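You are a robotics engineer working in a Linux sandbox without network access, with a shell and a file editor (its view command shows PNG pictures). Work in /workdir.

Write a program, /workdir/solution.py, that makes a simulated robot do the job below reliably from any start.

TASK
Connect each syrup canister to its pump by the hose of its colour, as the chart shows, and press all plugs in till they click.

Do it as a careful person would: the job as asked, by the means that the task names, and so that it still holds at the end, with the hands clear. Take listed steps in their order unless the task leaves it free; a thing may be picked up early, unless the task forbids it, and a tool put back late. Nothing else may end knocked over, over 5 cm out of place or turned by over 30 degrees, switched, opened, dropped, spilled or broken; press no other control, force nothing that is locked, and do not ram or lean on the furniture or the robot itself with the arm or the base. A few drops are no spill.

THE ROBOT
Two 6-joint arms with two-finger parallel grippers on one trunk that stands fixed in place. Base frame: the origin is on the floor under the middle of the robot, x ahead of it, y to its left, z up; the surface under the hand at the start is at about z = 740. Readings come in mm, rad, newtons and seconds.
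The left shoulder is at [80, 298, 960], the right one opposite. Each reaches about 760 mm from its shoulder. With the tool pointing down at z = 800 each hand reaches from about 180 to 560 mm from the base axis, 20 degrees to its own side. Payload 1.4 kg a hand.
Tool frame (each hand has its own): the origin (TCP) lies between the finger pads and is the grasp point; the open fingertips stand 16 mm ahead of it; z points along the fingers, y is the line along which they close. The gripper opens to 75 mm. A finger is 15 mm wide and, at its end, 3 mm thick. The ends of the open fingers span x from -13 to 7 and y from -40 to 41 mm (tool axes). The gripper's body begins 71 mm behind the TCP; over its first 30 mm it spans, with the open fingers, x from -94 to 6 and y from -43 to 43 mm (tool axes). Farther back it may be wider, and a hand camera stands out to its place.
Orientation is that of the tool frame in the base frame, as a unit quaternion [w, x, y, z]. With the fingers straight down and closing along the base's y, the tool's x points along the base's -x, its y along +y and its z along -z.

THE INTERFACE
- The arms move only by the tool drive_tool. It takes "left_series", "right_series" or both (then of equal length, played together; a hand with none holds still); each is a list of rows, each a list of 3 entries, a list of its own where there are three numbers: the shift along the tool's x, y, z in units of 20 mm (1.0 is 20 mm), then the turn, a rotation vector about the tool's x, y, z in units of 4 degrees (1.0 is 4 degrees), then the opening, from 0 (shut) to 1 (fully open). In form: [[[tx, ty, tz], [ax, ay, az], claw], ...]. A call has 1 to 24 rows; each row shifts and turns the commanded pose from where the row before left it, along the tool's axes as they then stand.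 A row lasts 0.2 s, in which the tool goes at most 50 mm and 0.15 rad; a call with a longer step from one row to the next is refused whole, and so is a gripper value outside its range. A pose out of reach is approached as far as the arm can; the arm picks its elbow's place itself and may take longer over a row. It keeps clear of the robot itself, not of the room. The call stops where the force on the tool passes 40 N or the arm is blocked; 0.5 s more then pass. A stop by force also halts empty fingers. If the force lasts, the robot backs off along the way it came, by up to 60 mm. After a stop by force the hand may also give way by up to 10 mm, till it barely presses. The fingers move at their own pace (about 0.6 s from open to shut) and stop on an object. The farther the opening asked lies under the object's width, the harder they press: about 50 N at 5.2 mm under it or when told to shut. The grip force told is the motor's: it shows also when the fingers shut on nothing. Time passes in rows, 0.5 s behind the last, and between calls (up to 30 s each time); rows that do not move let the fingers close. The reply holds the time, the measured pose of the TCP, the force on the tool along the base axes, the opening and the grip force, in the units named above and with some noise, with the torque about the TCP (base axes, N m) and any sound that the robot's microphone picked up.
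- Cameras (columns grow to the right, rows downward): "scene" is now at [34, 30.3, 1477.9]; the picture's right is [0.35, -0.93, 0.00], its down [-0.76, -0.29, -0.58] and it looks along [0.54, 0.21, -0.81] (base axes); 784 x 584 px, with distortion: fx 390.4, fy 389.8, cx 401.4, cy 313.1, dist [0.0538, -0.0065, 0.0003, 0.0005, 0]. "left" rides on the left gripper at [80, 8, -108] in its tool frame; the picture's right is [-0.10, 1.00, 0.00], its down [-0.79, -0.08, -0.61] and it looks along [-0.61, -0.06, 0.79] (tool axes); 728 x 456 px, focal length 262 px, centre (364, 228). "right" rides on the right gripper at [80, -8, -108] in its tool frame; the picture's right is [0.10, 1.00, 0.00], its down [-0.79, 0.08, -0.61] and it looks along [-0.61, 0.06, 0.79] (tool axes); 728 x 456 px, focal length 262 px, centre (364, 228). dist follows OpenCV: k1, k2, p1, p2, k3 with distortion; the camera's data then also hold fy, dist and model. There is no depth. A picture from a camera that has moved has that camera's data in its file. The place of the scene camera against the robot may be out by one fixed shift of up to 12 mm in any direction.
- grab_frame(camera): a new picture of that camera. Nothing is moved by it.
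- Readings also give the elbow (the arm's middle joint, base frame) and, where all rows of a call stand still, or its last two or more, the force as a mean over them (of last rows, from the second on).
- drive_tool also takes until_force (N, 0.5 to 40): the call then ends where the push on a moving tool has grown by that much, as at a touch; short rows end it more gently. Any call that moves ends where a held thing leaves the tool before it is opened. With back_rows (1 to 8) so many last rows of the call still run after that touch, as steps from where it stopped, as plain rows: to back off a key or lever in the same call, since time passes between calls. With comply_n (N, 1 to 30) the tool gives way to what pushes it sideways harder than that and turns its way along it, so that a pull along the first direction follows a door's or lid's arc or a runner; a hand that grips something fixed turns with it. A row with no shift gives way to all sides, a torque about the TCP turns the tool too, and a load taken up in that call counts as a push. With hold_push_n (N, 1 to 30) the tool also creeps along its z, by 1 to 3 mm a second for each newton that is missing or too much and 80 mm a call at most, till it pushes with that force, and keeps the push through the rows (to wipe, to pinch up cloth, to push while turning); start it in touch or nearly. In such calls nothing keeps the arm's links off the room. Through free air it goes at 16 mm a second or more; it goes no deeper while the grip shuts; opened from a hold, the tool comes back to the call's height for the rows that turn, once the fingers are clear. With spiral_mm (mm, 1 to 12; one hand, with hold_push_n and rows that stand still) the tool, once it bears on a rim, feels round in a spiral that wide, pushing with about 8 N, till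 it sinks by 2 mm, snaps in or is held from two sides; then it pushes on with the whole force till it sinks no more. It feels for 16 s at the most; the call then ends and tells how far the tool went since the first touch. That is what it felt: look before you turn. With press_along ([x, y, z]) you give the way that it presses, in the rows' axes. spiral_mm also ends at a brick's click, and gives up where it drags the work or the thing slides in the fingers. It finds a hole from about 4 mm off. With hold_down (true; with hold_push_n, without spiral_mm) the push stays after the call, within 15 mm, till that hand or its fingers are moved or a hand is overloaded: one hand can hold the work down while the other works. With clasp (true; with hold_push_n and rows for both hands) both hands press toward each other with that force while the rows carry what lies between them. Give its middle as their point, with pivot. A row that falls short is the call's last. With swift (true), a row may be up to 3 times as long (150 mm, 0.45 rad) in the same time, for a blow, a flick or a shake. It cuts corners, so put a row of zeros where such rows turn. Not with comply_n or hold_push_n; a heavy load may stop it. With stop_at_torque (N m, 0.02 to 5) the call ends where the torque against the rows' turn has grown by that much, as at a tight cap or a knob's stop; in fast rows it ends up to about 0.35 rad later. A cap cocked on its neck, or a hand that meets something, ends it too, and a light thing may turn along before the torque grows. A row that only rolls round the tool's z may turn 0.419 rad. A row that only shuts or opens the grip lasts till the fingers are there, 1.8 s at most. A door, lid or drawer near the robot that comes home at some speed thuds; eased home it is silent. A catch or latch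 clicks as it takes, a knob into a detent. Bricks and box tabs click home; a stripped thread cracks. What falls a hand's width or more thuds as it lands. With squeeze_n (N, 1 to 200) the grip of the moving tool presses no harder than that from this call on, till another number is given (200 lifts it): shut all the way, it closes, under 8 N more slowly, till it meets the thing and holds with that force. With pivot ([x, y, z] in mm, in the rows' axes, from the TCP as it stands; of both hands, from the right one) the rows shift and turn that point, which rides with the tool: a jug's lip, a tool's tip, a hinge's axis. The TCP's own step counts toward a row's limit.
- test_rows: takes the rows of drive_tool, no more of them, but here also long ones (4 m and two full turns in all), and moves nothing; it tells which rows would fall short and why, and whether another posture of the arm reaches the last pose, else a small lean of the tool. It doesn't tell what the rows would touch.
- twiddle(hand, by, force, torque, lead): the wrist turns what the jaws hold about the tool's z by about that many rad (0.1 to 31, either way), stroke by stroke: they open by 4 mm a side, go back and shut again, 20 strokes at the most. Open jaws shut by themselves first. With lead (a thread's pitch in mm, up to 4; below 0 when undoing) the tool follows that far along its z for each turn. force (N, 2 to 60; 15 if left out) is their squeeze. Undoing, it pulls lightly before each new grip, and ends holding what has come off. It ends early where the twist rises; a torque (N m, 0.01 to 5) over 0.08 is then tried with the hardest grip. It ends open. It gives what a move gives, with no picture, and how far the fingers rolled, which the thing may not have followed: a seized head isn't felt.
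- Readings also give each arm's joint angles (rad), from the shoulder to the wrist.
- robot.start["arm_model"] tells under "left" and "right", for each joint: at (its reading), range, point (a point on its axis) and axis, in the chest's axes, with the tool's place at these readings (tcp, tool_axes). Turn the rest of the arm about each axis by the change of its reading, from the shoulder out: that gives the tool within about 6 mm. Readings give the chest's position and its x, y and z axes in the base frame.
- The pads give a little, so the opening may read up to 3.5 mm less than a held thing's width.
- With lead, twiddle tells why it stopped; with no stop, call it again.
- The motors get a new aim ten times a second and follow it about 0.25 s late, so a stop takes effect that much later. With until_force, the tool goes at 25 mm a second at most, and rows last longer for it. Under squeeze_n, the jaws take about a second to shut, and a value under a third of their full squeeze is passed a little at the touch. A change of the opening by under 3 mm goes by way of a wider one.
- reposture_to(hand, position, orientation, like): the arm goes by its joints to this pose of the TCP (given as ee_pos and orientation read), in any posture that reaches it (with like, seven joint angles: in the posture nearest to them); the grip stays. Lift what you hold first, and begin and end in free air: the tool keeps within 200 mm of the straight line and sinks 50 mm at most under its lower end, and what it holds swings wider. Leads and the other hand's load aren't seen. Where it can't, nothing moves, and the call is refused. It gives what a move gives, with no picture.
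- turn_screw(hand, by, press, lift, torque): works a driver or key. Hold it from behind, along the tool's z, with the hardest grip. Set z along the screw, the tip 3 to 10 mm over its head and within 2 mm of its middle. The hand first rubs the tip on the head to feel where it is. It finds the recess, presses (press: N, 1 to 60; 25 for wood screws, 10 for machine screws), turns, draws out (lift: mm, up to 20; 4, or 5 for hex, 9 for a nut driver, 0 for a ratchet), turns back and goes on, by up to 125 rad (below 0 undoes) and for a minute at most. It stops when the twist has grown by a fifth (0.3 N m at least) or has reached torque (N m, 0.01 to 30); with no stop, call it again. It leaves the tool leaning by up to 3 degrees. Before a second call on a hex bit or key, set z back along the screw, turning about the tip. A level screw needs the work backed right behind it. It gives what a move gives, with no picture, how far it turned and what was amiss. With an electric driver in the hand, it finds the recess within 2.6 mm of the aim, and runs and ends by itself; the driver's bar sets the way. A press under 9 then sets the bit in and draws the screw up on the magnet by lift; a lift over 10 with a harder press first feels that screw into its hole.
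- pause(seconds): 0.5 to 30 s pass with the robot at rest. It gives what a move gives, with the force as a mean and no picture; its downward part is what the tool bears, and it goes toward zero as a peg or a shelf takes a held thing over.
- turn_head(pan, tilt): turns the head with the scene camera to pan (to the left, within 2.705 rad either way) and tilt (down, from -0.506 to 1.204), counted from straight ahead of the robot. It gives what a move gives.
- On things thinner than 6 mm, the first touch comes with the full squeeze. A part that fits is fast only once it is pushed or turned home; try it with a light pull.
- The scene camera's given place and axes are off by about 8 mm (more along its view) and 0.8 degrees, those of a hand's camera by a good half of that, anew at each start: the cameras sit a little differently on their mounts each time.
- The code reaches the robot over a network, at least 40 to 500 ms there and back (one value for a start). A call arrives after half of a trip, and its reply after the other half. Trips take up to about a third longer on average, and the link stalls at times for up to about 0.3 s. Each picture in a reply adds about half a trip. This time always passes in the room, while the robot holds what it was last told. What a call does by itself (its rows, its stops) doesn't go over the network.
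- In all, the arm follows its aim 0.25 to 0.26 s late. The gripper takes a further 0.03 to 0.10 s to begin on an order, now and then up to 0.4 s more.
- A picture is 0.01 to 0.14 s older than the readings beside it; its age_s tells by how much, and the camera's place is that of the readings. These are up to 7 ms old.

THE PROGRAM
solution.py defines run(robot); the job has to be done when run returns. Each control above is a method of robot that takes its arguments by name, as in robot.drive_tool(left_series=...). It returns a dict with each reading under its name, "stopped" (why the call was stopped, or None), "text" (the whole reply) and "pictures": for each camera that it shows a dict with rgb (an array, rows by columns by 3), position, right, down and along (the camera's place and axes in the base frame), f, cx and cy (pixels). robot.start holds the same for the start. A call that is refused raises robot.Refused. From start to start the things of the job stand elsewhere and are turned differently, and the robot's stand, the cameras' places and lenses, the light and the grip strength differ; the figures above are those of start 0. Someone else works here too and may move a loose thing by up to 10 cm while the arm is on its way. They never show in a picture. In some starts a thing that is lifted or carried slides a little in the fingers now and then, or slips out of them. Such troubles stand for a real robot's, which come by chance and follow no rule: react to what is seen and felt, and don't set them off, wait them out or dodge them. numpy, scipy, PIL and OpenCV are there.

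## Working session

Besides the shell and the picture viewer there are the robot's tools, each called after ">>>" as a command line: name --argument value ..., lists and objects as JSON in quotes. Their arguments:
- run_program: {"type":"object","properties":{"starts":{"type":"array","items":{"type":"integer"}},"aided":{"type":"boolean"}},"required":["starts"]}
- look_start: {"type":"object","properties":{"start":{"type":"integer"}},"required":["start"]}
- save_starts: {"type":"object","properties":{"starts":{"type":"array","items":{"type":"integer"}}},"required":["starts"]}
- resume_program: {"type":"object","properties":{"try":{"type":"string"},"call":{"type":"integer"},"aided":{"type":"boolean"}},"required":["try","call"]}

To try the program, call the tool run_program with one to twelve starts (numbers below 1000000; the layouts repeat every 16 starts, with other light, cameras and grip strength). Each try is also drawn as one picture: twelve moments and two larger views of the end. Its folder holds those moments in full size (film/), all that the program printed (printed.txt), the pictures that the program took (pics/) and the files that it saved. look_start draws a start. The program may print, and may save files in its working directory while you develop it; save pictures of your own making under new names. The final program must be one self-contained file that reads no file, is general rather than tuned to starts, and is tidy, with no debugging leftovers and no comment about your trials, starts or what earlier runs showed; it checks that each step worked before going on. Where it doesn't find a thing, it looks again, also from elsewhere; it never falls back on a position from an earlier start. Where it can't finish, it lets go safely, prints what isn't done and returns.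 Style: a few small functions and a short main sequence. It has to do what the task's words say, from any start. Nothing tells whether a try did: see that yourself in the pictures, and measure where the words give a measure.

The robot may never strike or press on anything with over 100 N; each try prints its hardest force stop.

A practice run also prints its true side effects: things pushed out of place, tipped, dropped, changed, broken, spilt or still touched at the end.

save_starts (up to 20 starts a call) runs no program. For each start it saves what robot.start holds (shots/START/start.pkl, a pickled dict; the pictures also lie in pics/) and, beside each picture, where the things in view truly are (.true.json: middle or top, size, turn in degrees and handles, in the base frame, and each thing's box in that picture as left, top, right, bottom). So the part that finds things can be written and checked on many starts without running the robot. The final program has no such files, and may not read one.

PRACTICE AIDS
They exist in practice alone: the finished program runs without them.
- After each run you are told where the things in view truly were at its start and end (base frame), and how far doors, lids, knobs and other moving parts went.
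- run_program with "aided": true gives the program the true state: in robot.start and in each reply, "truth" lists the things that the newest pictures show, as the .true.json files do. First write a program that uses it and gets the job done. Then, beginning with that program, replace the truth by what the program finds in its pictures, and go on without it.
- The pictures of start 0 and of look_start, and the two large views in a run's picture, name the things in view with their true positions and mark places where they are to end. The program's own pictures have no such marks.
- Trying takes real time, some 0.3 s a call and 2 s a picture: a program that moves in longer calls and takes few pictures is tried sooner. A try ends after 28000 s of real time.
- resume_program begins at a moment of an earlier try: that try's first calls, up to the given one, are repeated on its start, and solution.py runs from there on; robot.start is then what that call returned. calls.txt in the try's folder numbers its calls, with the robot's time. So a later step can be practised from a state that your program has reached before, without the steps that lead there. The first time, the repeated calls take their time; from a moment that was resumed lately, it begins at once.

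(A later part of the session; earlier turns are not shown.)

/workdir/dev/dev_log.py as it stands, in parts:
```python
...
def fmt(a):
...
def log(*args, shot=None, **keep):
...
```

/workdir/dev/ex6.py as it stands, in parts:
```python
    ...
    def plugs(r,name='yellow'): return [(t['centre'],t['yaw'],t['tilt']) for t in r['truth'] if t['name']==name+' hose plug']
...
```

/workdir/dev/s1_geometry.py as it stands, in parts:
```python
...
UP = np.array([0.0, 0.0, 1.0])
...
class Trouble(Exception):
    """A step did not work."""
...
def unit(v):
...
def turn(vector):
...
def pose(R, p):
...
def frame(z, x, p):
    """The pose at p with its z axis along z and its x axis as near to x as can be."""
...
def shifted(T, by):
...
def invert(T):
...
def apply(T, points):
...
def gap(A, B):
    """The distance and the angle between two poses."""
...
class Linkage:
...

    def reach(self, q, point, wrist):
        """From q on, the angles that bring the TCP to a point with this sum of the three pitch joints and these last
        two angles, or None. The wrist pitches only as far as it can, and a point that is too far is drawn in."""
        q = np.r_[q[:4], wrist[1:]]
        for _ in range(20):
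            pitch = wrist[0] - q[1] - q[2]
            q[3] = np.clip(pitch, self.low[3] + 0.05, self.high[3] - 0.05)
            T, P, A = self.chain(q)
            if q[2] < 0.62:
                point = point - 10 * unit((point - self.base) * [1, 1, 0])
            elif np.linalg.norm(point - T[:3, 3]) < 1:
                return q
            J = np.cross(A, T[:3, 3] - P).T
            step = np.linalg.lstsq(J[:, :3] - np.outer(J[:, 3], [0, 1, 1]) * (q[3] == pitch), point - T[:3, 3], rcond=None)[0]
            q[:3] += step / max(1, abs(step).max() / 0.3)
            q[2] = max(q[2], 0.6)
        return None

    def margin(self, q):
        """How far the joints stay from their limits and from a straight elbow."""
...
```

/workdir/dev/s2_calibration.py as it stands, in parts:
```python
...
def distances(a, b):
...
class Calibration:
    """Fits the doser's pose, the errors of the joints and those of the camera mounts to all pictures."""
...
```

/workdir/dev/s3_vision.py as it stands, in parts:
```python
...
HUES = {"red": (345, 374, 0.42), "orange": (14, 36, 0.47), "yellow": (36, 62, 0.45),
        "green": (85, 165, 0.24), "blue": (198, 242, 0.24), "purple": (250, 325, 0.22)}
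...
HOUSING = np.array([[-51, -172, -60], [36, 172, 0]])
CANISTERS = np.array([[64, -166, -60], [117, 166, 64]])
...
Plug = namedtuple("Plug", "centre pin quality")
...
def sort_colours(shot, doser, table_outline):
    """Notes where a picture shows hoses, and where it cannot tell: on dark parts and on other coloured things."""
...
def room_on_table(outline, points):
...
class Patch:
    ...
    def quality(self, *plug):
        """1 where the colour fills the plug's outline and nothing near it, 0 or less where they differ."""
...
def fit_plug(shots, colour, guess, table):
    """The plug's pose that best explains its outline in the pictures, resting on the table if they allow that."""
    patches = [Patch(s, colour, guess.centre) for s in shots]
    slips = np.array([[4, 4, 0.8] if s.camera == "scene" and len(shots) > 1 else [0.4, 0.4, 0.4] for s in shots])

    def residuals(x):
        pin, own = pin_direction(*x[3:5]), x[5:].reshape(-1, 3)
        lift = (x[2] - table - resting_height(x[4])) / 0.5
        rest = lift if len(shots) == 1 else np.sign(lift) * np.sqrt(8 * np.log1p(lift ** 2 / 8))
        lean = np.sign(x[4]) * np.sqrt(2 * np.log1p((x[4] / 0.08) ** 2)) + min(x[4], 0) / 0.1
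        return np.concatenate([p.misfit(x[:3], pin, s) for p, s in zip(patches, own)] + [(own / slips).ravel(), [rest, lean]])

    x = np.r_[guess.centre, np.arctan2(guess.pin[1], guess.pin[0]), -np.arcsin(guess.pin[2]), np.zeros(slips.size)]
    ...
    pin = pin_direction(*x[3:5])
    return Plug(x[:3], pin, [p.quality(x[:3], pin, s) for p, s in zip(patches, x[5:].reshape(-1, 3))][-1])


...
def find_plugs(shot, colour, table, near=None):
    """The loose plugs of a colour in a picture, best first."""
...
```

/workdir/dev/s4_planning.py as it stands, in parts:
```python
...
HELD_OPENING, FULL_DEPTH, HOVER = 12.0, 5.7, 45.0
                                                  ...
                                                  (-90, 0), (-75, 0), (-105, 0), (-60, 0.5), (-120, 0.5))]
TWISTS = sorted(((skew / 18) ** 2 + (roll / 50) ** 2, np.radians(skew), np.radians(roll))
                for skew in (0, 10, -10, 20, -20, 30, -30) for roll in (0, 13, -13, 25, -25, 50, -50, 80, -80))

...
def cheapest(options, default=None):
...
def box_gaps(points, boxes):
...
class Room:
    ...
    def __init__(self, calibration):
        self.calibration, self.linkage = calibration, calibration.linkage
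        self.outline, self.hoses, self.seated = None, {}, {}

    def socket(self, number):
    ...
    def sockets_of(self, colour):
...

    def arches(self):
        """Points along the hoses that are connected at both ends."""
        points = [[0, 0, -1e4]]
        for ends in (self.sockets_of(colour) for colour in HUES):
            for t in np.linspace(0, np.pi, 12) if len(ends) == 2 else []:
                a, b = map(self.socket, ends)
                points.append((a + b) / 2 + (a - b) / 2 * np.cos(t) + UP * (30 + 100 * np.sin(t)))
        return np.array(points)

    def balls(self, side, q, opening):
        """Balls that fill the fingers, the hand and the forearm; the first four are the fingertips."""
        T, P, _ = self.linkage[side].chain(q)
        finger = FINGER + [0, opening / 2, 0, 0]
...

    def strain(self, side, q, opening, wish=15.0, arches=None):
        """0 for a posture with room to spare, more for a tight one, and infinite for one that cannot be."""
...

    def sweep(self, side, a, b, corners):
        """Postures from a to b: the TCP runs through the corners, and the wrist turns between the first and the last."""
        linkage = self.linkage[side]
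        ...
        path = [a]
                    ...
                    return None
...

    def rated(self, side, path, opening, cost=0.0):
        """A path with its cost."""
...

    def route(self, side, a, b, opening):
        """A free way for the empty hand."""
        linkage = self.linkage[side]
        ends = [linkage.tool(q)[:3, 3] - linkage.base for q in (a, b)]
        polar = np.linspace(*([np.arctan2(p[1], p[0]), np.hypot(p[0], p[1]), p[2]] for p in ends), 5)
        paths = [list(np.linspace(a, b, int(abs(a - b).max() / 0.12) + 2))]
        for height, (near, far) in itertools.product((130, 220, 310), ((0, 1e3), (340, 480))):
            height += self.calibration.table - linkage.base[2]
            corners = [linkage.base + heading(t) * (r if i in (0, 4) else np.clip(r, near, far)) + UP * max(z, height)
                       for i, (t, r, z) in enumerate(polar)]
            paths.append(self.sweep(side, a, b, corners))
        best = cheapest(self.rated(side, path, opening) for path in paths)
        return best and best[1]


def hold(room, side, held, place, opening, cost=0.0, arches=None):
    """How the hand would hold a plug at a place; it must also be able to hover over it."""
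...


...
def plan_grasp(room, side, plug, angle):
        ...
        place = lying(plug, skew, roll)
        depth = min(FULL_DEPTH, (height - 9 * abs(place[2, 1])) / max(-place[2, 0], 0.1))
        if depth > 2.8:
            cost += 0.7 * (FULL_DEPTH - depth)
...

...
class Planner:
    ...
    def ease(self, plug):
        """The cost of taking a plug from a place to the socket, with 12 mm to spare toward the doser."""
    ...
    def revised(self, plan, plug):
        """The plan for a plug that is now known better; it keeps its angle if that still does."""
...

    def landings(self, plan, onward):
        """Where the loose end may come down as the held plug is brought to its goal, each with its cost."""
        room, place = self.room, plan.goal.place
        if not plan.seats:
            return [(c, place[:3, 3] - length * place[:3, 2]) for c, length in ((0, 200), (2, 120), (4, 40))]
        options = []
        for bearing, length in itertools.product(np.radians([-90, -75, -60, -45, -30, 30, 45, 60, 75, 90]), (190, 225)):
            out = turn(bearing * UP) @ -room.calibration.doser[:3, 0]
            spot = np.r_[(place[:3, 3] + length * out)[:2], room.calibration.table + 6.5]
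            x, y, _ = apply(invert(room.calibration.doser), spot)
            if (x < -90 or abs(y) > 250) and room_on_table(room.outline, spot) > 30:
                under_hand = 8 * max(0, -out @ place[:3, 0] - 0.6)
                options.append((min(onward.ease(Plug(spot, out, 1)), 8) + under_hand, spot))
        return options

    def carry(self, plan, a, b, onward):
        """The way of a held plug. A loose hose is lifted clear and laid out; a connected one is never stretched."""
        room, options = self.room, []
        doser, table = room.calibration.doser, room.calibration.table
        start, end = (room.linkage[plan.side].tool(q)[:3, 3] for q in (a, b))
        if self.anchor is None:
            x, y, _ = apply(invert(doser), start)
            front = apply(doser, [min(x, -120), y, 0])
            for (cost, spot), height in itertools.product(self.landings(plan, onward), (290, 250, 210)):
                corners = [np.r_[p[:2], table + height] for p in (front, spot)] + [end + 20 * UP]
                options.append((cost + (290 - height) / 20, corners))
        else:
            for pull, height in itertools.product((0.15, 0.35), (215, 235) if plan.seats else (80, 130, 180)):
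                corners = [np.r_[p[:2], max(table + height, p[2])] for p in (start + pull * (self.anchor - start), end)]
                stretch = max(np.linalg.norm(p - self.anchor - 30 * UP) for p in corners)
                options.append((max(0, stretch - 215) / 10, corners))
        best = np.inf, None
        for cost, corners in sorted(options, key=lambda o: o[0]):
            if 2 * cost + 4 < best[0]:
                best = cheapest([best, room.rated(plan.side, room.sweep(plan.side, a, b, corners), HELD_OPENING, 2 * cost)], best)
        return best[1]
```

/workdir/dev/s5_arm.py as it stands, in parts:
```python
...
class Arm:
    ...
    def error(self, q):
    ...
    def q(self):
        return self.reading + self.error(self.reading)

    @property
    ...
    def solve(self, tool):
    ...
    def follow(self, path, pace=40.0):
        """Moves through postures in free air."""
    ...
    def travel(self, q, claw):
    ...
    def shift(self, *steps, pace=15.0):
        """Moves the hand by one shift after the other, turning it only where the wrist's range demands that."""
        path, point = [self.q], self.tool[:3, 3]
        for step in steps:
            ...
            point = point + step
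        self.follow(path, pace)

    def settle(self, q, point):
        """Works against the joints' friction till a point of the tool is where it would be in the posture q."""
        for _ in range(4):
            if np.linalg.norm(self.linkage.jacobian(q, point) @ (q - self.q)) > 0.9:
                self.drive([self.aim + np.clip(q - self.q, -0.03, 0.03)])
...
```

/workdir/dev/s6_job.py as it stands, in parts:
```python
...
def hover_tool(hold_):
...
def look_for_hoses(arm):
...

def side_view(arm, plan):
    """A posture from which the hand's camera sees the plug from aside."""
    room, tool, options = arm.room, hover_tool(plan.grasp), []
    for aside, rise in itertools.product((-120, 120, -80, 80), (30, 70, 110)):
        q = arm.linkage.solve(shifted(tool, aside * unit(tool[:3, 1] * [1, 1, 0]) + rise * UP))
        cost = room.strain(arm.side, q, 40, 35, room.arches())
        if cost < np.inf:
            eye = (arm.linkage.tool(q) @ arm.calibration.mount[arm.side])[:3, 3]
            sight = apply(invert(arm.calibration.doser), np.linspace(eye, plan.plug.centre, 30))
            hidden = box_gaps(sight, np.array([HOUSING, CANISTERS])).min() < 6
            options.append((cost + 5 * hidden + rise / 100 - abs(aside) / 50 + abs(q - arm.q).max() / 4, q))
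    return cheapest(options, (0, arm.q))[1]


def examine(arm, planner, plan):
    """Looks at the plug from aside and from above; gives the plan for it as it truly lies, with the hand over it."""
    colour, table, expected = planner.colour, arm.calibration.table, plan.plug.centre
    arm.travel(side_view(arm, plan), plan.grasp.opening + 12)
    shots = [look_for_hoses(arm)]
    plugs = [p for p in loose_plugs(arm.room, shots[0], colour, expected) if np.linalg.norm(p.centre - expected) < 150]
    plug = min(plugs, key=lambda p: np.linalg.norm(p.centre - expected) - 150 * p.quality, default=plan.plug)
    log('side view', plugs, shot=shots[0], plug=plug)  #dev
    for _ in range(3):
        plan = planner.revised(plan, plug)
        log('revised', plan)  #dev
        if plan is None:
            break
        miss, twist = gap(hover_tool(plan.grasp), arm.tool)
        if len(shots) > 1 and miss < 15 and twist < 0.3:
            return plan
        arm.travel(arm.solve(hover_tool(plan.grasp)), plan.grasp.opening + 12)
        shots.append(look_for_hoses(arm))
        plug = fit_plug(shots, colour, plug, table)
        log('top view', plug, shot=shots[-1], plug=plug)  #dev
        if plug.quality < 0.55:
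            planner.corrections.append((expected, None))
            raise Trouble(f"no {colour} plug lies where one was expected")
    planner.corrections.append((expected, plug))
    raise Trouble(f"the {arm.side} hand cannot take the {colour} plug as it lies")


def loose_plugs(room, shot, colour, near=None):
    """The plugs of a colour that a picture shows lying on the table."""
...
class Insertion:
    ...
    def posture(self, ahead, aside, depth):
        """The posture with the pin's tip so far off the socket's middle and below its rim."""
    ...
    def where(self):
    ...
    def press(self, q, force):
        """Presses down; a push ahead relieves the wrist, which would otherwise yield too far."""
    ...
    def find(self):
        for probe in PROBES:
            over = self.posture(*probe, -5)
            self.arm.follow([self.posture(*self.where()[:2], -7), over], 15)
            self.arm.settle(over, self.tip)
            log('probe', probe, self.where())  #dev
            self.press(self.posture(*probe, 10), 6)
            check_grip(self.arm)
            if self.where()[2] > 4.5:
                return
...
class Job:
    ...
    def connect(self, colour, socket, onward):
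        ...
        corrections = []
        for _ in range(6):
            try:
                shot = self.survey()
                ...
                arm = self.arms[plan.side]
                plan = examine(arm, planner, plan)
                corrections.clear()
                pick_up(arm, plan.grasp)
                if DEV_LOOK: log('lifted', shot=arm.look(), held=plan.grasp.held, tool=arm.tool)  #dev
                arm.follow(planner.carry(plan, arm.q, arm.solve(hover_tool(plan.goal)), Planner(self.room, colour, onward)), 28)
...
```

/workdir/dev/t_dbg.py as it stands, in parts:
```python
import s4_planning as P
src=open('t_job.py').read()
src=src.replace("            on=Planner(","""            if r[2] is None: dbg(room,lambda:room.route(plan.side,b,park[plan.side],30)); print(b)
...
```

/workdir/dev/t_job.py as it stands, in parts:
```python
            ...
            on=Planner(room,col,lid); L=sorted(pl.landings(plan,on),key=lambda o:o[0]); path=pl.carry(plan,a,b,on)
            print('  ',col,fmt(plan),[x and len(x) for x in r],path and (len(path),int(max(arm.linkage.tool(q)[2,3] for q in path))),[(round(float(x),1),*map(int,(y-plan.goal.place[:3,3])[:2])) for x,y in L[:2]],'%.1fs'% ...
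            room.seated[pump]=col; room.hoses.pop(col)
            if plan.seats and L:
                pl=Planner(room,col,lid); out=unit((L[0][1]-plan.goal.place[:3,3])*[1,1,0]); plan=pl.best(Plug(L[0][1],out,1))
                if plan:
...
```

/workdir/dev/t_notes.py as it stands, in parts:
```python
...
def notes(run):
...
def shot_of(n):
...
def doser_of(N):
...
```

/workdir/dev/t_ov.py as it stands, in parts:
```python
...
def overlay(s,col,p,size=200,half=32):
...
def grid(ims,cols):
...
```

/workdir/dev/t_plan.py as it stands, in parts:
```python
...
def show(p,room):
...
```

View /tmp/m.png

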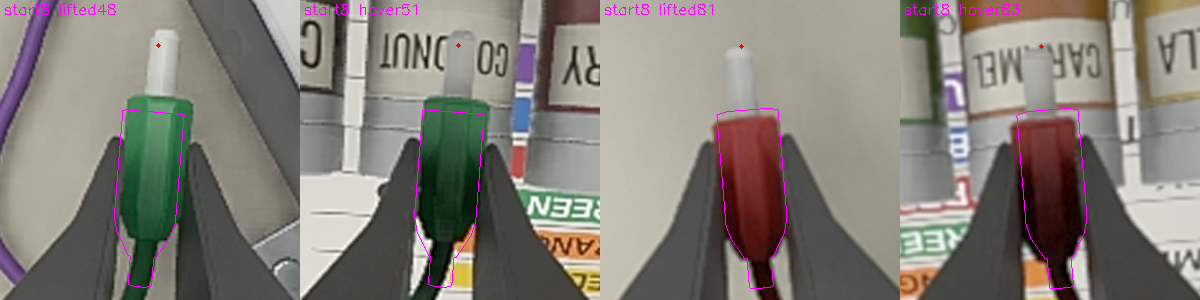

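```bash
cd /workdir/dev; python3 - <<'E'
s=open('s3_vision.py').read()
s=s.replace('''    return Plug(x[:3], pin, [p.quality(x[:3], pin, s) for p, s in zip(patches, x[5:].reshape(-1, 3))][-1])
''','''    return Plug(x[:3], pin, np.mean([p.quality(x[:3], pin, s) for p, s in zip(patches, x[5:].reshape(-1, 3))]))


def triangulate(shots, plugs):
    """The plug that looks in each of two pictures as the plug found there does."""
    eyes = [shot.T[:3, 3] for shot in shots]
    sights = [unit(plug.centre - eye) for plug, eye in zip(plugs, eyes)]
    across = [np.eye(3) - np.outer(sight, sight) for sight in sights]
    centre = np.linalg.solve(sum(across) + 0.01 * np.eye(3), sum(A @ eye for A, eye in zip(across, eyes)) + 0.01 * plugs[1].centre)
    pin = np.cross(*(unit(np.cross(sight, plug.pin)) for sight, plug in zip(sights, plugs)))
    return Plug(centre, unit(pin * np.sign(pin @ across[1] @ plugs[1].pin) + 0.05 * plugs[1].pin), 0)
''')
s=s.replace("lean = np.sign(x[4]) * np.sqrt(2 * np.log1p((x[4] / 0.08) ** 2)) + min(x[4], 0) / 0.1","lean = np.sign(x[4]) * np.sqrt(2 * np.log1p((x[4] / 0.08) ** 2)) + min(x[4], 0) / 0.1")
open('s3_vision.py','w').write(s)
E
cat > t_tri.py <<'E'
from t_notes import *
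N=notes('011_start8'); D,out=doser_of(N); table=D[2,3]-60
S=[shot_of(n) for n in N if n['pic'] in (60,62,64)]
for s in S: sort_colours(s,D,out)
exec(open('dev_log.py').read())
P=[find_plugs(s,'green',table,np.array([440,-335,741]))[0] for s in S]; print(fmt(P))
ims=[]
for a,b in ((0,1),(1,2),(0,2)):
    g=triangulate([S[a],S[b]],[P[a],P[b]]); f=fit_plug([S[a],S[b]],'green',g,table); print(fmt(g),fmt(f),table)
    ims+=overlay(S[a],'green',f)+overlay(S[b],'green',f)
cv2.imwrite('/tmp/m.png',grid(ims,4))
E
python3 t_tri.py
```

```text
[Plug([440.9 -69.1 741.1] yaw 164 dip -0 q 0.77), Plug([ 441.6 -335.5  741.1] yaw -117 dip -0 q 0.80), Plug([ 437.8 -331.6  741.3] yaw -88 dip 1 q 0.84)]
Plug([  91.9  -70.  1421.7] yaw 174 dip -60 q 0.00) Plug([ 912.1 -970.7  741.1] yaw -83 dip 0 q -0.00) 734.5760068319245
Plug([ 438.  -332.4  749.4] yaw -91 dip 37 q 0.00) Plug([ 438.3 -330.5  750.3] yaw -91 dip 41 q 0.83) 734.5760068319245
Plug([ 455.  -204.8  682.2] yaw -61 dip -82 q 0.00) Plug([ 424.4 -195.3  741.2] yaw -51 dip 1 q -0.35) 734.5760068319245
```

View /tmp/m.png

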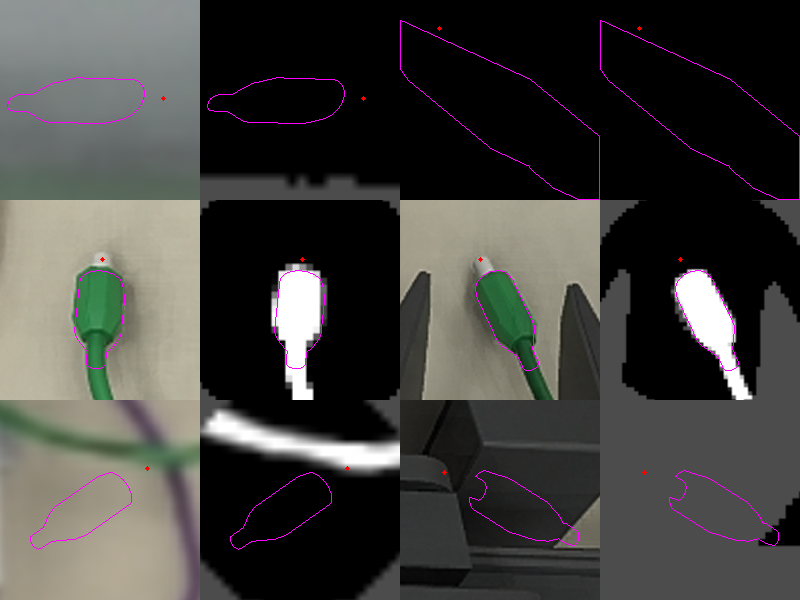

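```bash
cd /workdir/dev; grep -n "def triangulate" s3_vision.py; python3 - <<'E'
s=open('s4_planning.py').read()
a=s.index("    def sweep(self"); b=s.index("    def rated(self")
s=s[:a]+'''    def sweep(self, side, a, keys, b):
        """Postures that lead from a through the keys to b, with the TCP going straight from each to the next."""
        linkage, path = self.linkage[side], [a]
        keys = [linkage.key(a), *keys, linkage.key(b)]
        for u, v in zip(keys, keys[1:]):
            for key in np.linspace(u, v, int(max(np.linalg.norm((v - u)[:3]) / 35, abs(v - u)[3:].max() / 0.25)) + 2)[1:]:
                path.append(linkage.reach(path[-1], key))
                if path[-1] is None:
                    return None
        return path + [b]

'''+s[b:]
a=s.index("    def route(self"); b=s.index("def hold(room")
s=s[:a]+'''    def route(self, side, a, b, opening):
        """A free way for the empty hand: direct, or up, round the arm's foot and down."""
        linkage = self.linkage[side]
        keys = np.linspace(linkage.key(a), linkage.key(b), 5)
        x, y = (keys[[0, -1], :2] - linkage.base[:2]).T
        bearings, radii = np.linspace(*np.arctan2(y, x), 5), np.linspace(*np.hypot(x, y), 5)
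        paths = [list(np.linspace(a, b, int(abs(a - b).max() / 0.12) + 2))]
        for height, limits in itertools.product((130, 220, 310), ((0, 1e3), (340, 480))):
            out = np.r_[radii[0], np.clip(radii[1:-1], *limits), radii[-1]]
            round_ = linkage.base[:2] + (out * [np.cos(bearings), np.sin(bearings)]).T
            paths.append(self.sweep(side, a, np.c_[round_, np.maximum(keys[:, 2], self.calibration.table + height), keys[:, 3:]], b))
        best = cheapest(self.rated(side, path, opening) for path in paths)
        return best and best[1]


'''+s[b:]
a=s.index("    def arches(self"); b=s.index("    def balls(self")
s=s[:a]+'''    def arches(self):
        """Points along the hoses that rise from sockets, to their other socket or to their loose end."""
        points = [[0, 0, -1e4]]
        for colour in HUES:
            ends = [self.socket(number) + 30 * UP for number in self.sockets_of(colour)]
            ends += [self.loose_ends[colour]] if len(ends) == 1 and colour in self.loose_ends else []
            for t in np.linspace(0, np.pi, 12) if len(ends) == 2 else []:
                rise = max(135 - 0.35 * np.linalg.norm(ends[0] - ends[1]), 40)
                points.append((ends[0] + ends[1]) / 2 + (ends[0] - ends[1]) / 2 * np.cos(t) + UP * rise * np.sin(t))
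        return np.array(points)

'''+s[b:]
s=s.replace("self.outline, self.hoses, self.seated = None, {}, {}","self.outline, self.hoses, self.seated, self.loose_ends = None, {}, {}, {}")
s=s.replace("for roll in (0, 13, -13, 25, -25, 50, -50, 80, -80))","for roll in (0, 13, -13, 25, -25, 50, -50, 80, -80, 115, -115, 150, -150))")
s=s.replace("(skew / 18) ** 2 + (roll / 50) ** 2,","(skew / 18) ** 2 + abs(roll) / 80,")
s=s.replace('''        depth = min(FULL_DEPTH, (height - 9 * abs(place[2, 1])) / max(-place[2, 0], 0.1))
        if depth > 2.8:''','''        depth = min(FULL_DEPTH, (height - 9 * abs(place[2, 1])) / max(-place[2, 0], 0.1))
        if depth > 2.8 and place[2, 0] < 0.35:''')
a=s.index("    def landings(self")
s=s[:a]+'''    def landings(self, plan, onward):
        """Where the loose end may come down, and the way in which the held plug is then to point; each with its cost."""
        room, place, doser = self.room, plan.goal.place, self.room.calibration.doser
        if not plan.seats:
            return [(c, place[:3, 3] - length * place[:3, 2], place[:3, 2]) for c, length in ((0, 230), (2, 160))]
        body = np.median(np.vstack([room.hoses[self.colour], plan.plug.centre]), axis=0)
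        options = []
        for side, (x, y) in itertools.product((1, -1), ((-130, 150), (-150, 120), (-115, 190), (-155, 170))):
            out = doser[:3, :3] @ [x, side * y, 0]
            spot = np.r_[(place[:3, 3] + out)[:2], room.calibration.table + 15]
            cost = min(onward.ease(Plug(spot, unit(unit(out) - UP), 1)), 8) + 8 * max(0, -unit(out) @ place[:3, 0] - 0.6)
            cost += 5 * (side * (body - place[:3, 3]) @ doser[:3, 1] < 0) + max(0, 3 - room_on_table(room.outline, spot) / 20) ** 2
            options.append((cost, spot, -side * doser[:3, 1]))
        return options

    def trails(self, plan, a, b, onward):
        """Ways that lift a loose hose clear of the table and lay it out behind the held plug."""
        linkage, doser, table = self.room.linkage[plan.side], self.room.calibration.doser, self.room.calibration.table
        start, end = linkage.key(a), linkage.key(b)
        x, y, _ = apply(invert(doser), start[:3])
        front, pin = apply(doser, [min(x, -150), y, 0]), (linkage.tool(a) @ plan.grasp.held)[:3, 2]
        for (cost, spot, way), height, share in itertools.product(self.landings(plan, onward), (280, 240, 200), (1, 0.6)):
            keys = [linkage.key_for(frame(direction, -UP, np.r_[point[:2], table + height]) @ invert(plan.grasp.held))
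                    for direction, point in ((pin + 0.8 * way, front), (share * way + (1 - share) * pin, spot + 100 * way))]
            halfway = (keys[1] + end) / 2
            halfway[2] = max(halfway[2], end[2] + 30)
            yield cost + (280 - height) / 20 + 4 * (1 - share), keys + [halfway]

    def swings(self, plan, a, b):
        """Ways that do not stretch a hose whose other end is connected."""
        start, end = (self.room.linkage[plan.side].key(q) for q in (a, b))
        for pull, height in itertools.product((0.15, 0.35, 0.5), (215, 235) if plan.seats else (80, 130, 180)):
            keys = np.array([start, end])
            keys[0, :2] += pull * (self.anchor - start[:3])[:2]
            keys[:, 2] = np.maximum(keys[:, 2], self.room.calibration.table + height)
            yield max(0, distances(keys[:, :3], self.anchor[None] + 30 * UP).max() - 215) / 10, keys

    def carry(self, plan, a, b, onward):
        """The way of the held plug from the posture a to b."""
        options = self.trails(plan, a, b, onward) if self.anchor is None else self.swings(plan, a, b)
        best = np.inf, None
        for cost, keys in sorted(options, key=lambda o: o[0]):
            if 2 * cost + 5 < best[0]:
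                path = self.room.sweep(plan.side, a, keys, b)
                best = cheapest([best, self.room.rated(plan.side, path, HELD_OPENING, 2 * cost)], best)
        return best[1]
'''
open('s4_planning.py','w').write(s)

s=open('s1_geometry.py').read()
a=s.index("    def reach(self"); b=s.index("        for _ in range(20):")
s=s[:a]+'''    def key(self, q):
        """A posture as the TCP's place, the sum of the three pitch joints and the last two angles."""
        return np.r_[self.tool(q)[:3, 3], q[1:4].sum(), q[4:]]

    def key_for(self, T):
        """The key that comes nearest to a tool pose, even if that is out of reach."""
        wrist = apply(T, self.wrist)
        q = self.solve(shifted(T, self.base + 300 * unit((wrist - self.base) * [1, 1, 0]) - wrist))
        return np.r_[T[:3, 3], q[1:4].sum(), np.clip(q[4:], self.low[4:] + 0.15, self.high[4:] - 0.15)]

    def reach(self, q, key):
        """The posture of a key, sought from q on, or None. The wrist pitches only as far as it can, and a place that
        is too far is drawn in."""
        q, point = np.r_[q[:4], key[4:]], key[:3]
'''+s[b:]
s=s.replace("pitch = wrist[0] - q[1] - q[2]","pitch = key[3] - q[1] - q[2]")
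open('s1_geometry.py','w').write(s)

s=open('s5_arm.py').read()
a=s.index("        path, point = [self.q]"); b=s.index("        self.follow(path, pace)\n")
s=s[:a]+'''        path, key = [self.q], self.linkage.key(self.q)
        for step in steps:
            for part in np.linspace(0, 1, int(np.linalg.norm(step) / 20) + 2)[1:]:
                q = self.linkage.reach(path[-1], key + np.r_[part * step, 0, 0, 0])
                path += [q] if self.linkage.margin(q) > 0 else []
            key[:3] += step
'''+s[b:]
s=s.replace('''        return self.reading + self.error(self.reading)
''','''        """The true posture; the links bend under the load that the soft joints show."""
        load = self.STIFFNESS * (self.reading - self.aim)
        return self.reading + self.error(self.reading) + self.calibration.x[Calibration.SAG[self.side]] * load
''')
open('s5_arm.py','w').write(s)

s=open('s6_job.py').read()
a=s.index("def side_view("); b=s.index("def loose_plugs")
s=s[:a]+'''def side_view(arm, plan):
    """A roomy posture from which the hand's camera sees the plug well aside of how it will see it from the hover."""
    room, centre, hover, options = arm.room, plan.plug.centre, hover_tool(plan.grasp), []
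    mount, arches, upright = arm.calibration.mount[arm.side], room.arches(), frame(-UP, arm.linkage.base - plan.plug.centre, 0)
    usual = unit(np.cross(plan.plug.pin, (hover @ mount)[:3, 3] - centre))
    turns = [hover] + [upright @ pose(turn([0, pitch, 0]) @ turn(roll * UP), 0) for pitch in (-0.4, 0, 0.4) for roll in (-1, 0, 1)]
    for T, aside, ahead, depth in itertools.product(turns, (-120, 0, 120), (-25, -90), (175, 230)):
        tool = pose(T[:3, :3], centre - T[:3, :3] @ apply(mount, [aside, ahead, depth]))
        eye, q = (tool @ mount)[:3, 3], arm.linkage.solve(tool)
        parallax = np.linalg.norm(np.cross(usual, unit(np.cross(plan.plug.pin, eye - centre))))
        if parallax > 0.4 and abs(unit(eye - centre) @ plan.plug.pin) < 0.75 and arm.linkage.margin(q) > 0.1:
            sight = apply(invert(arm.calibration.doser), np.linspace(eye, centre, 30))
            hidden = box_gaps(sight, np.array([HOUSING, CANISTERS])).min() < 6
            cost = 5 * hidden + np.linalg.norm(eye - centre) / 80 - 2 * min(parallax, 0.65) + abs(q - plan.grasp.q).max() / 2
            options.append((cost + room.strain(arm.side, q, 40, 35, arches), q))
    return cheapest(options, (0, arm.solve(shifted(hover, 30 * UP))))[1]


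def plug_near(room, shot, colour, expected):
    """The likeliest plug within 150 mm of a place, or None."""
    options = [(np.linalg.norm(p.centre - expected) - 150 * p.quality, p) for p in loose_plugs(room, shot, colour, expected)
               if np.linalg.norm(p.centre - expected) < 150]
    return cheapest(options, (0, None))[1]


def fit_to_both(shots, colour, plugs, table):
    """The plug that fits two pictures best, given how it looks in each."""
    guesses = [p for p in plugs if p] + ([triangulate(shots, plugs)] if all(plugs) else [])
    fits = [fit_plug(shots, colour, guess, table) for guess in guesses if -10 < guess.centre[2] - table < 200]
    return max(fits, key=lambda p: p.quality, default=Plug(None, None, 0))


def examine(arm, planner, plan, scene):
    """Looks at the plug from aside and from above; gives the plan for it as it truly lies, with the hand over it."""
    room, colour, table, expected = arm.room, planner.colour, arm.calibration.table, plan.plug.centre
    arm.travel(side_view(arm, plan), plan.grasp.opening + 12)
    aside = look_for_hoses(arm)
    first = plug_near(room, aside, colour, expected)
    plug = fit_to_both([scene, aside], colour, [plan.plug, first], table)
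    log('side view', first, plug, shot=aside, plug=plug)  #dev
    plug = plug if plug.quality > 0.6 else first
    for hovered in range(4):
        if plug is None or plug.quality < 0.45:
            planner.corrections.append((expected, None))
            raise Trouble(f"no {colour} plug lies where one was expected")
        room.loose_ends[colour] = plug.centre
        plan = planner.revised(plan, plug)
        log('revised', plan)  #dev
        if plan is None:
            break
        miss, twist = gap(hover_tool(plan.grasp), arm.tool)
        if hovered and miss < 15 and twist < 0.3:
            return plan
        arm.travel(arm.solve(hover_tool(plan.grasp)), plan.grasp.opening + 12)
        above = look_for_hoses(arm)
        plug = fit_plug([aside, above], colour, plug, table)
        if plug.quality < 0.72:
            other = fit_to_both([aside, above], colour, [first, plug_near(room, above, colour, plan.plug.centre)], table)
            plug = max(plug, other, key=lambda p: p.quality)
        log('top view', plug, shot=above, plug=plug)  #dev
    planner.corrections.append((expected, plug))
    raise Trouble(f"the {arm.side} hand cannot take the {colour} plug as it lies")


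'''+s[b:]
s=s.replace("plan = examine(arm, planner, plan)","self.room.loose_ends[colour] = plan.plug.centre\n                plan = examine(arm, planner, plan, shot)")
s=s.replace("                corrections.clear()\n","                corrections.clear()\n                self.room.loose_ends.clear()\n")
s=s.replace("self.press(self.posture(*probe, 10), 6)","self.press(self.posture(*probe, 10), 7)").replace("if self.where()[2] > 4.5:","if self.where()[2] > 4.5 or self.arm.snapped:")
s=s.replace("self.arm.follow([self.posture(*self.where()[:2], -7), over], 15)","self.arm.follow([self.posture(*self.where()[:2], -9), over], 15)").replace("over = self.posture(*probe, -5)","over = self.posture(*probe, -6)")
s=s.replace("        for _ in range(6):\n            try:","        for _ in range(4):\n            try:")
open('s6_job.py','w').write(s)
s=open('t_job.py').read()
s=s.replace("for x,y in L[:2]","for x,y,w in L[:2]").replace("pl.best(Plug(L[0][1],out,1))","pl.best(Plug(L[0][1],unit(out-UP),1))")
s=s.replace("room.seated[pump]=col; room.hoses.pop(col)","room.seated[pump]=col; room.hoses[col]=room.hoses[col][:0]")
open('t_job.py','w').write(s)
E
python3 t_job.py 0 1 2 3 4 5 6 7 8 9 10 11 12 13 14 15 > /tmp/o.txt; grep -c . /tmp/o.txt; grep -n "None\|none\|True 0.0" /tmp/o.txt; tail -24 /tmp/o.txt
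```

```text
149:def triangulate(shots, plugs):
126
18:   green Plan(direct right a55 cost 0.4 g 0.4 open 22 roll 0 s 0.0 goal [405.  36.] dir 0) [18, 12, 30] (21, 1031) [(0.0, -114, -190), (0.5, -129, -150)] 0.7s B right True 0.0 16
26:   green Plan(direct right a55 cost 0.7 g 0.7 open 26 roll -0 s 0.0 goal [394. 194.] dir -0) [18, 6, 35] (19, 1033) [(0.4, -130, -149), (0.7, -155, -169)] 0.8s B left True 0.0 17
49:   green Plan(direct right a60 cost 3.7 g 3.2 open 34 roll -0 s 0.0 goal [ 402. -164.] dir -0) [13, 7, 18] (20, 1034) [(0.0, -115, -189), (0.4, -130, -149)] 0.7s B right True 0.0 17
65:   green Plan(direct right a60 cost 1.9 g 1.4 open 30 roll 0 s 0.0 goal [407. -73.] dir 1) [12, 4, 20] (21, 1032) [(0.0, -112, -191), (0.6, -127, -151)] 0.6s B right True 0.0 17
73:   green Plan(direct right a55 cost 2.1 g 2.1 open 26 roll -13 s 0.0 goal [342.  96.] dir 0) [22, None, 31] (19, 1033) [(0.3, -113, -190), (8.3, -116, 189)] 0.5s B right True 0.2 16
81:   green Plan(direct left a55 cost 0.5 g 0.5 open 22 roll -0 s 0.0 goal [450. 194.] dir 0) [21, 12, 17] (20, 1030) [(0.4, -129, -150), (0.6, -154, -170)] 0.8s B left True 0.0 17
89:   green Plan(direct right a60 cost 6.0 g 5.5 open 34 roll -25 s 0.0 goal [440. 143.] dir 0) [16, 8, 22] (20, 1035) [(3.4, -129, -150), (3.6, -154, -170)] 0.6s B left True 0.0 17
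99:   orange Plan(STAGE right a75 cost 8.0 g 2.2 open 22 roll -25 s 0.0 goal [240.  16.] dir -112) [20, None, 22] (22, 1035) [(0.0, 86, 213), (2.0, 60, 148)] 0.9s 
102:   purple Plan(direct left a55 cost 0.3 g 0.3 open 22 roll 0 s 0.0 goal [398. 199.] dir 0) [None, None, 22] (21, 1033) [(0.4, -113, -190), (0.9, -128, -150)] 0.8s B right True 0.4 13
105:   green Plan(direct right a55 cost 2.8 g 2.8 open 30 roll -13 s 0.0 goal [405. -72.] dir 1) [16, 11, 20] (21, 1033) [(0.0, -113, -191), (0.4, -128, -151)] 0.7s B right True 0.0 17
113:   green Plan(direct right a60 cost 1.5 g 1.0 open 26 roll -0 s 0.0 goal [403. -10.] dir 1) [20, 13, 21] (21, 1033) [(0.4, -128, -151), (0.6, -152, -171)] 0.5s B right True 0.0 17
121:   green Plan(direct right a65 cost 5.7 g 3.7 open 30 roll -25 s 0.0 goal [448. 192.] dir -1) [18, 11, 23] (21, 1035) [(0.4, -131, -148), (0.6, -157, -168)] 0.7s B left True 0.0 17
13 left 120 40 0.5s 0 False 0.09s
13 right 120 49 0.5s 0 False 0.08s
   green Plan(direct right a55 cost 2.8 g 2.8 open 30 roll -13 s 0.0 goal [405. -72.] dir 1) [16, 11, 20] (21, 1033) [(0.0, -113, -191), (0.4, -128, -151)] 0.7s B right True 0.0 17
   red Plan(direct left a55 cost 0.3 g 0.3 open 22 roll 0 s 0.0 goal [403.  96.] dir 1) [9, 5, 19] (23, 1032) [(3.1, -151, 118), (4.1, -116, 188)] 0.6s B left True 1.3 17
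   orange Plan(direct right a55 cost 0.3 g 0.3 open 22 roll 0 s 0.0 goal [403. 152.] dir 1) [10, 4, 36] (29, 1032) [(0.6, -113, -191), (0.7, -128, -151)] 0.8s B left True 0.5 16
   blue Plan(direct left a55 cost 0.4 g 0.4 open 22 roll -0 s 0.0 goal [ 405. -128.] dir 1) [12, 7, 36] (25, 1032) [(0.4, -116, 188), (0.7, -131, 148)] 0.8s B left True 0.4 13
   yellow Plan(direct left a60 cost 1.1 g 0.6 open 22 roll 0 s 0.0 goal [404.  40.] dir 1) [12, 7, 28] (24, 1032) [(0.4, -116, 188), (0.9, -131, 148)] 0.9s B left True 0.4 13
   purple Plan(direct right a60 cost 1.1 g 0.6 open 22 roll 0 s 0.0 goal [404. -16.] dir 1) [11, 7, 30] (24, 1032) [(0.4, -113, -191), (0.9, -128, -151)] 0.6s B right True 0.4 13
14 left 120 38 0.6s 0 False 0.09s
14 right 120 52 0.4s 0 False 0.08s
   green Plan(direct right a60 cost 1.5 g 1.0 open 26 roll -0 s 0.0 goal [403. -10.] dir 1) [20, 13, 21] (21, 1033) [(0.4, -128, -151), (0.6, -152, -171)] 0.5s B right True 0.0 17
   red Plan(direct left a60 cost 0.6 g 0.1 open 22 roll 0 s 0.0 goal [401. 158.] dir 1) [14, 12, 18] (23, 1033) [(2.6, -151, 118), (2.9, -131, 148)] 0.7s B left True 1.3 17
   orange Plan(direct right a55 cost 0.4 g 0.3 open 22 roll 0 s 0.0 goal [401. 214.] dir 16) [10, 4, 37] (30, 1033) [(1.6, -112, -191), (2.0, -128, -151)] 0.9s B left True 0.4 16
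   blue Plan(direct left a55 cost 0.4 g 0.4 open 22 roll 0 s 0.0 goal [404. -66.] dir 1) [10, 4, 32] (26, 1033) [(0.2, -117, 188), (0.7, -131, 148)] 0.9s B left True 0.2 15
   yellow Plan(direct left a55 cost 0.4 g 0.3 open 22 roll 0 s 0.0 goal [402. 102.] dir 1) [9, 11, 19] (23, 1033) [(0.4, -117, 188), (0.9, -131, 148)] 0.7s B left True 0.4 13
   purple Plan(direct right a60 cost 0.6 g 0.1 open 22 roll -0 s 0.0 goal [403.  46.] dir 1) [17, 11, 32] (23, 1033) [(0.4, -112, -191), (0.9, -128, -151)] 0.7s B right True 0.4 13
15 left 120 40 0.4s 0 False 0.08s
15 right 120 62 0.7s 0 False 0.08s
   green Plan(direct right a65 cost 5.7 g 3.7 open 30 roll -25 s 0.0 goal [448. 192.] dir -1) [18, 11, 23] (21, 1035) [(0.4, -131, -148), (0.6, -157, -168)] 0.7s B left True 0.0 17
   red Plan(direct left a60 cost 2.6 g 2.1 open 26 roll -13 s 0.0 goal [450. 360.] dir -1) [12, 14, 19] (23, 1033) [(4.1, -112, 191), (4.5, -128, 151)] 0.7s B left True 1.1 16
   orange Plan(direct left a55 cost 4.1 g 4.1 open 34 roll 13 s 0.0 goal [451. 416.] dir -1) [21, 9, 17] (29, 1033) [(0.2, -117, -188), (0.7, -131, -148)] 0.9s B left True 0.2 16
   blue Plan(direct left a55 cost 2.3 g 2.3 open 30 roll 0 s 0.0 goal [448. 136.] dir -1) [9, 9, 18] (23, 1032) [(0.2, -112, 191), (0.7, -128, 151)] 0.9s B left True 0.2 16
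   yellow Plan(direct left a60 cost 0.9 g 0.4 open 26 roll 0 s 0.0 goal [450. 304.] dir -1) [12, 11, 19] (23, 1032) [(0.4, -112, 191), (0.9, -128, 151)] 0.9s B left True 0.4 13
   purple Plan(direct left a60 cost 1.1 g 0.6 open 26 roll 0 s 0.0 goal [449. 248.] dir -1) [30, 11, 21] (23, 1032) [(0.4, -117, -188), (0.9, -131, -148)] 0.9s B right True 0.4 13
```

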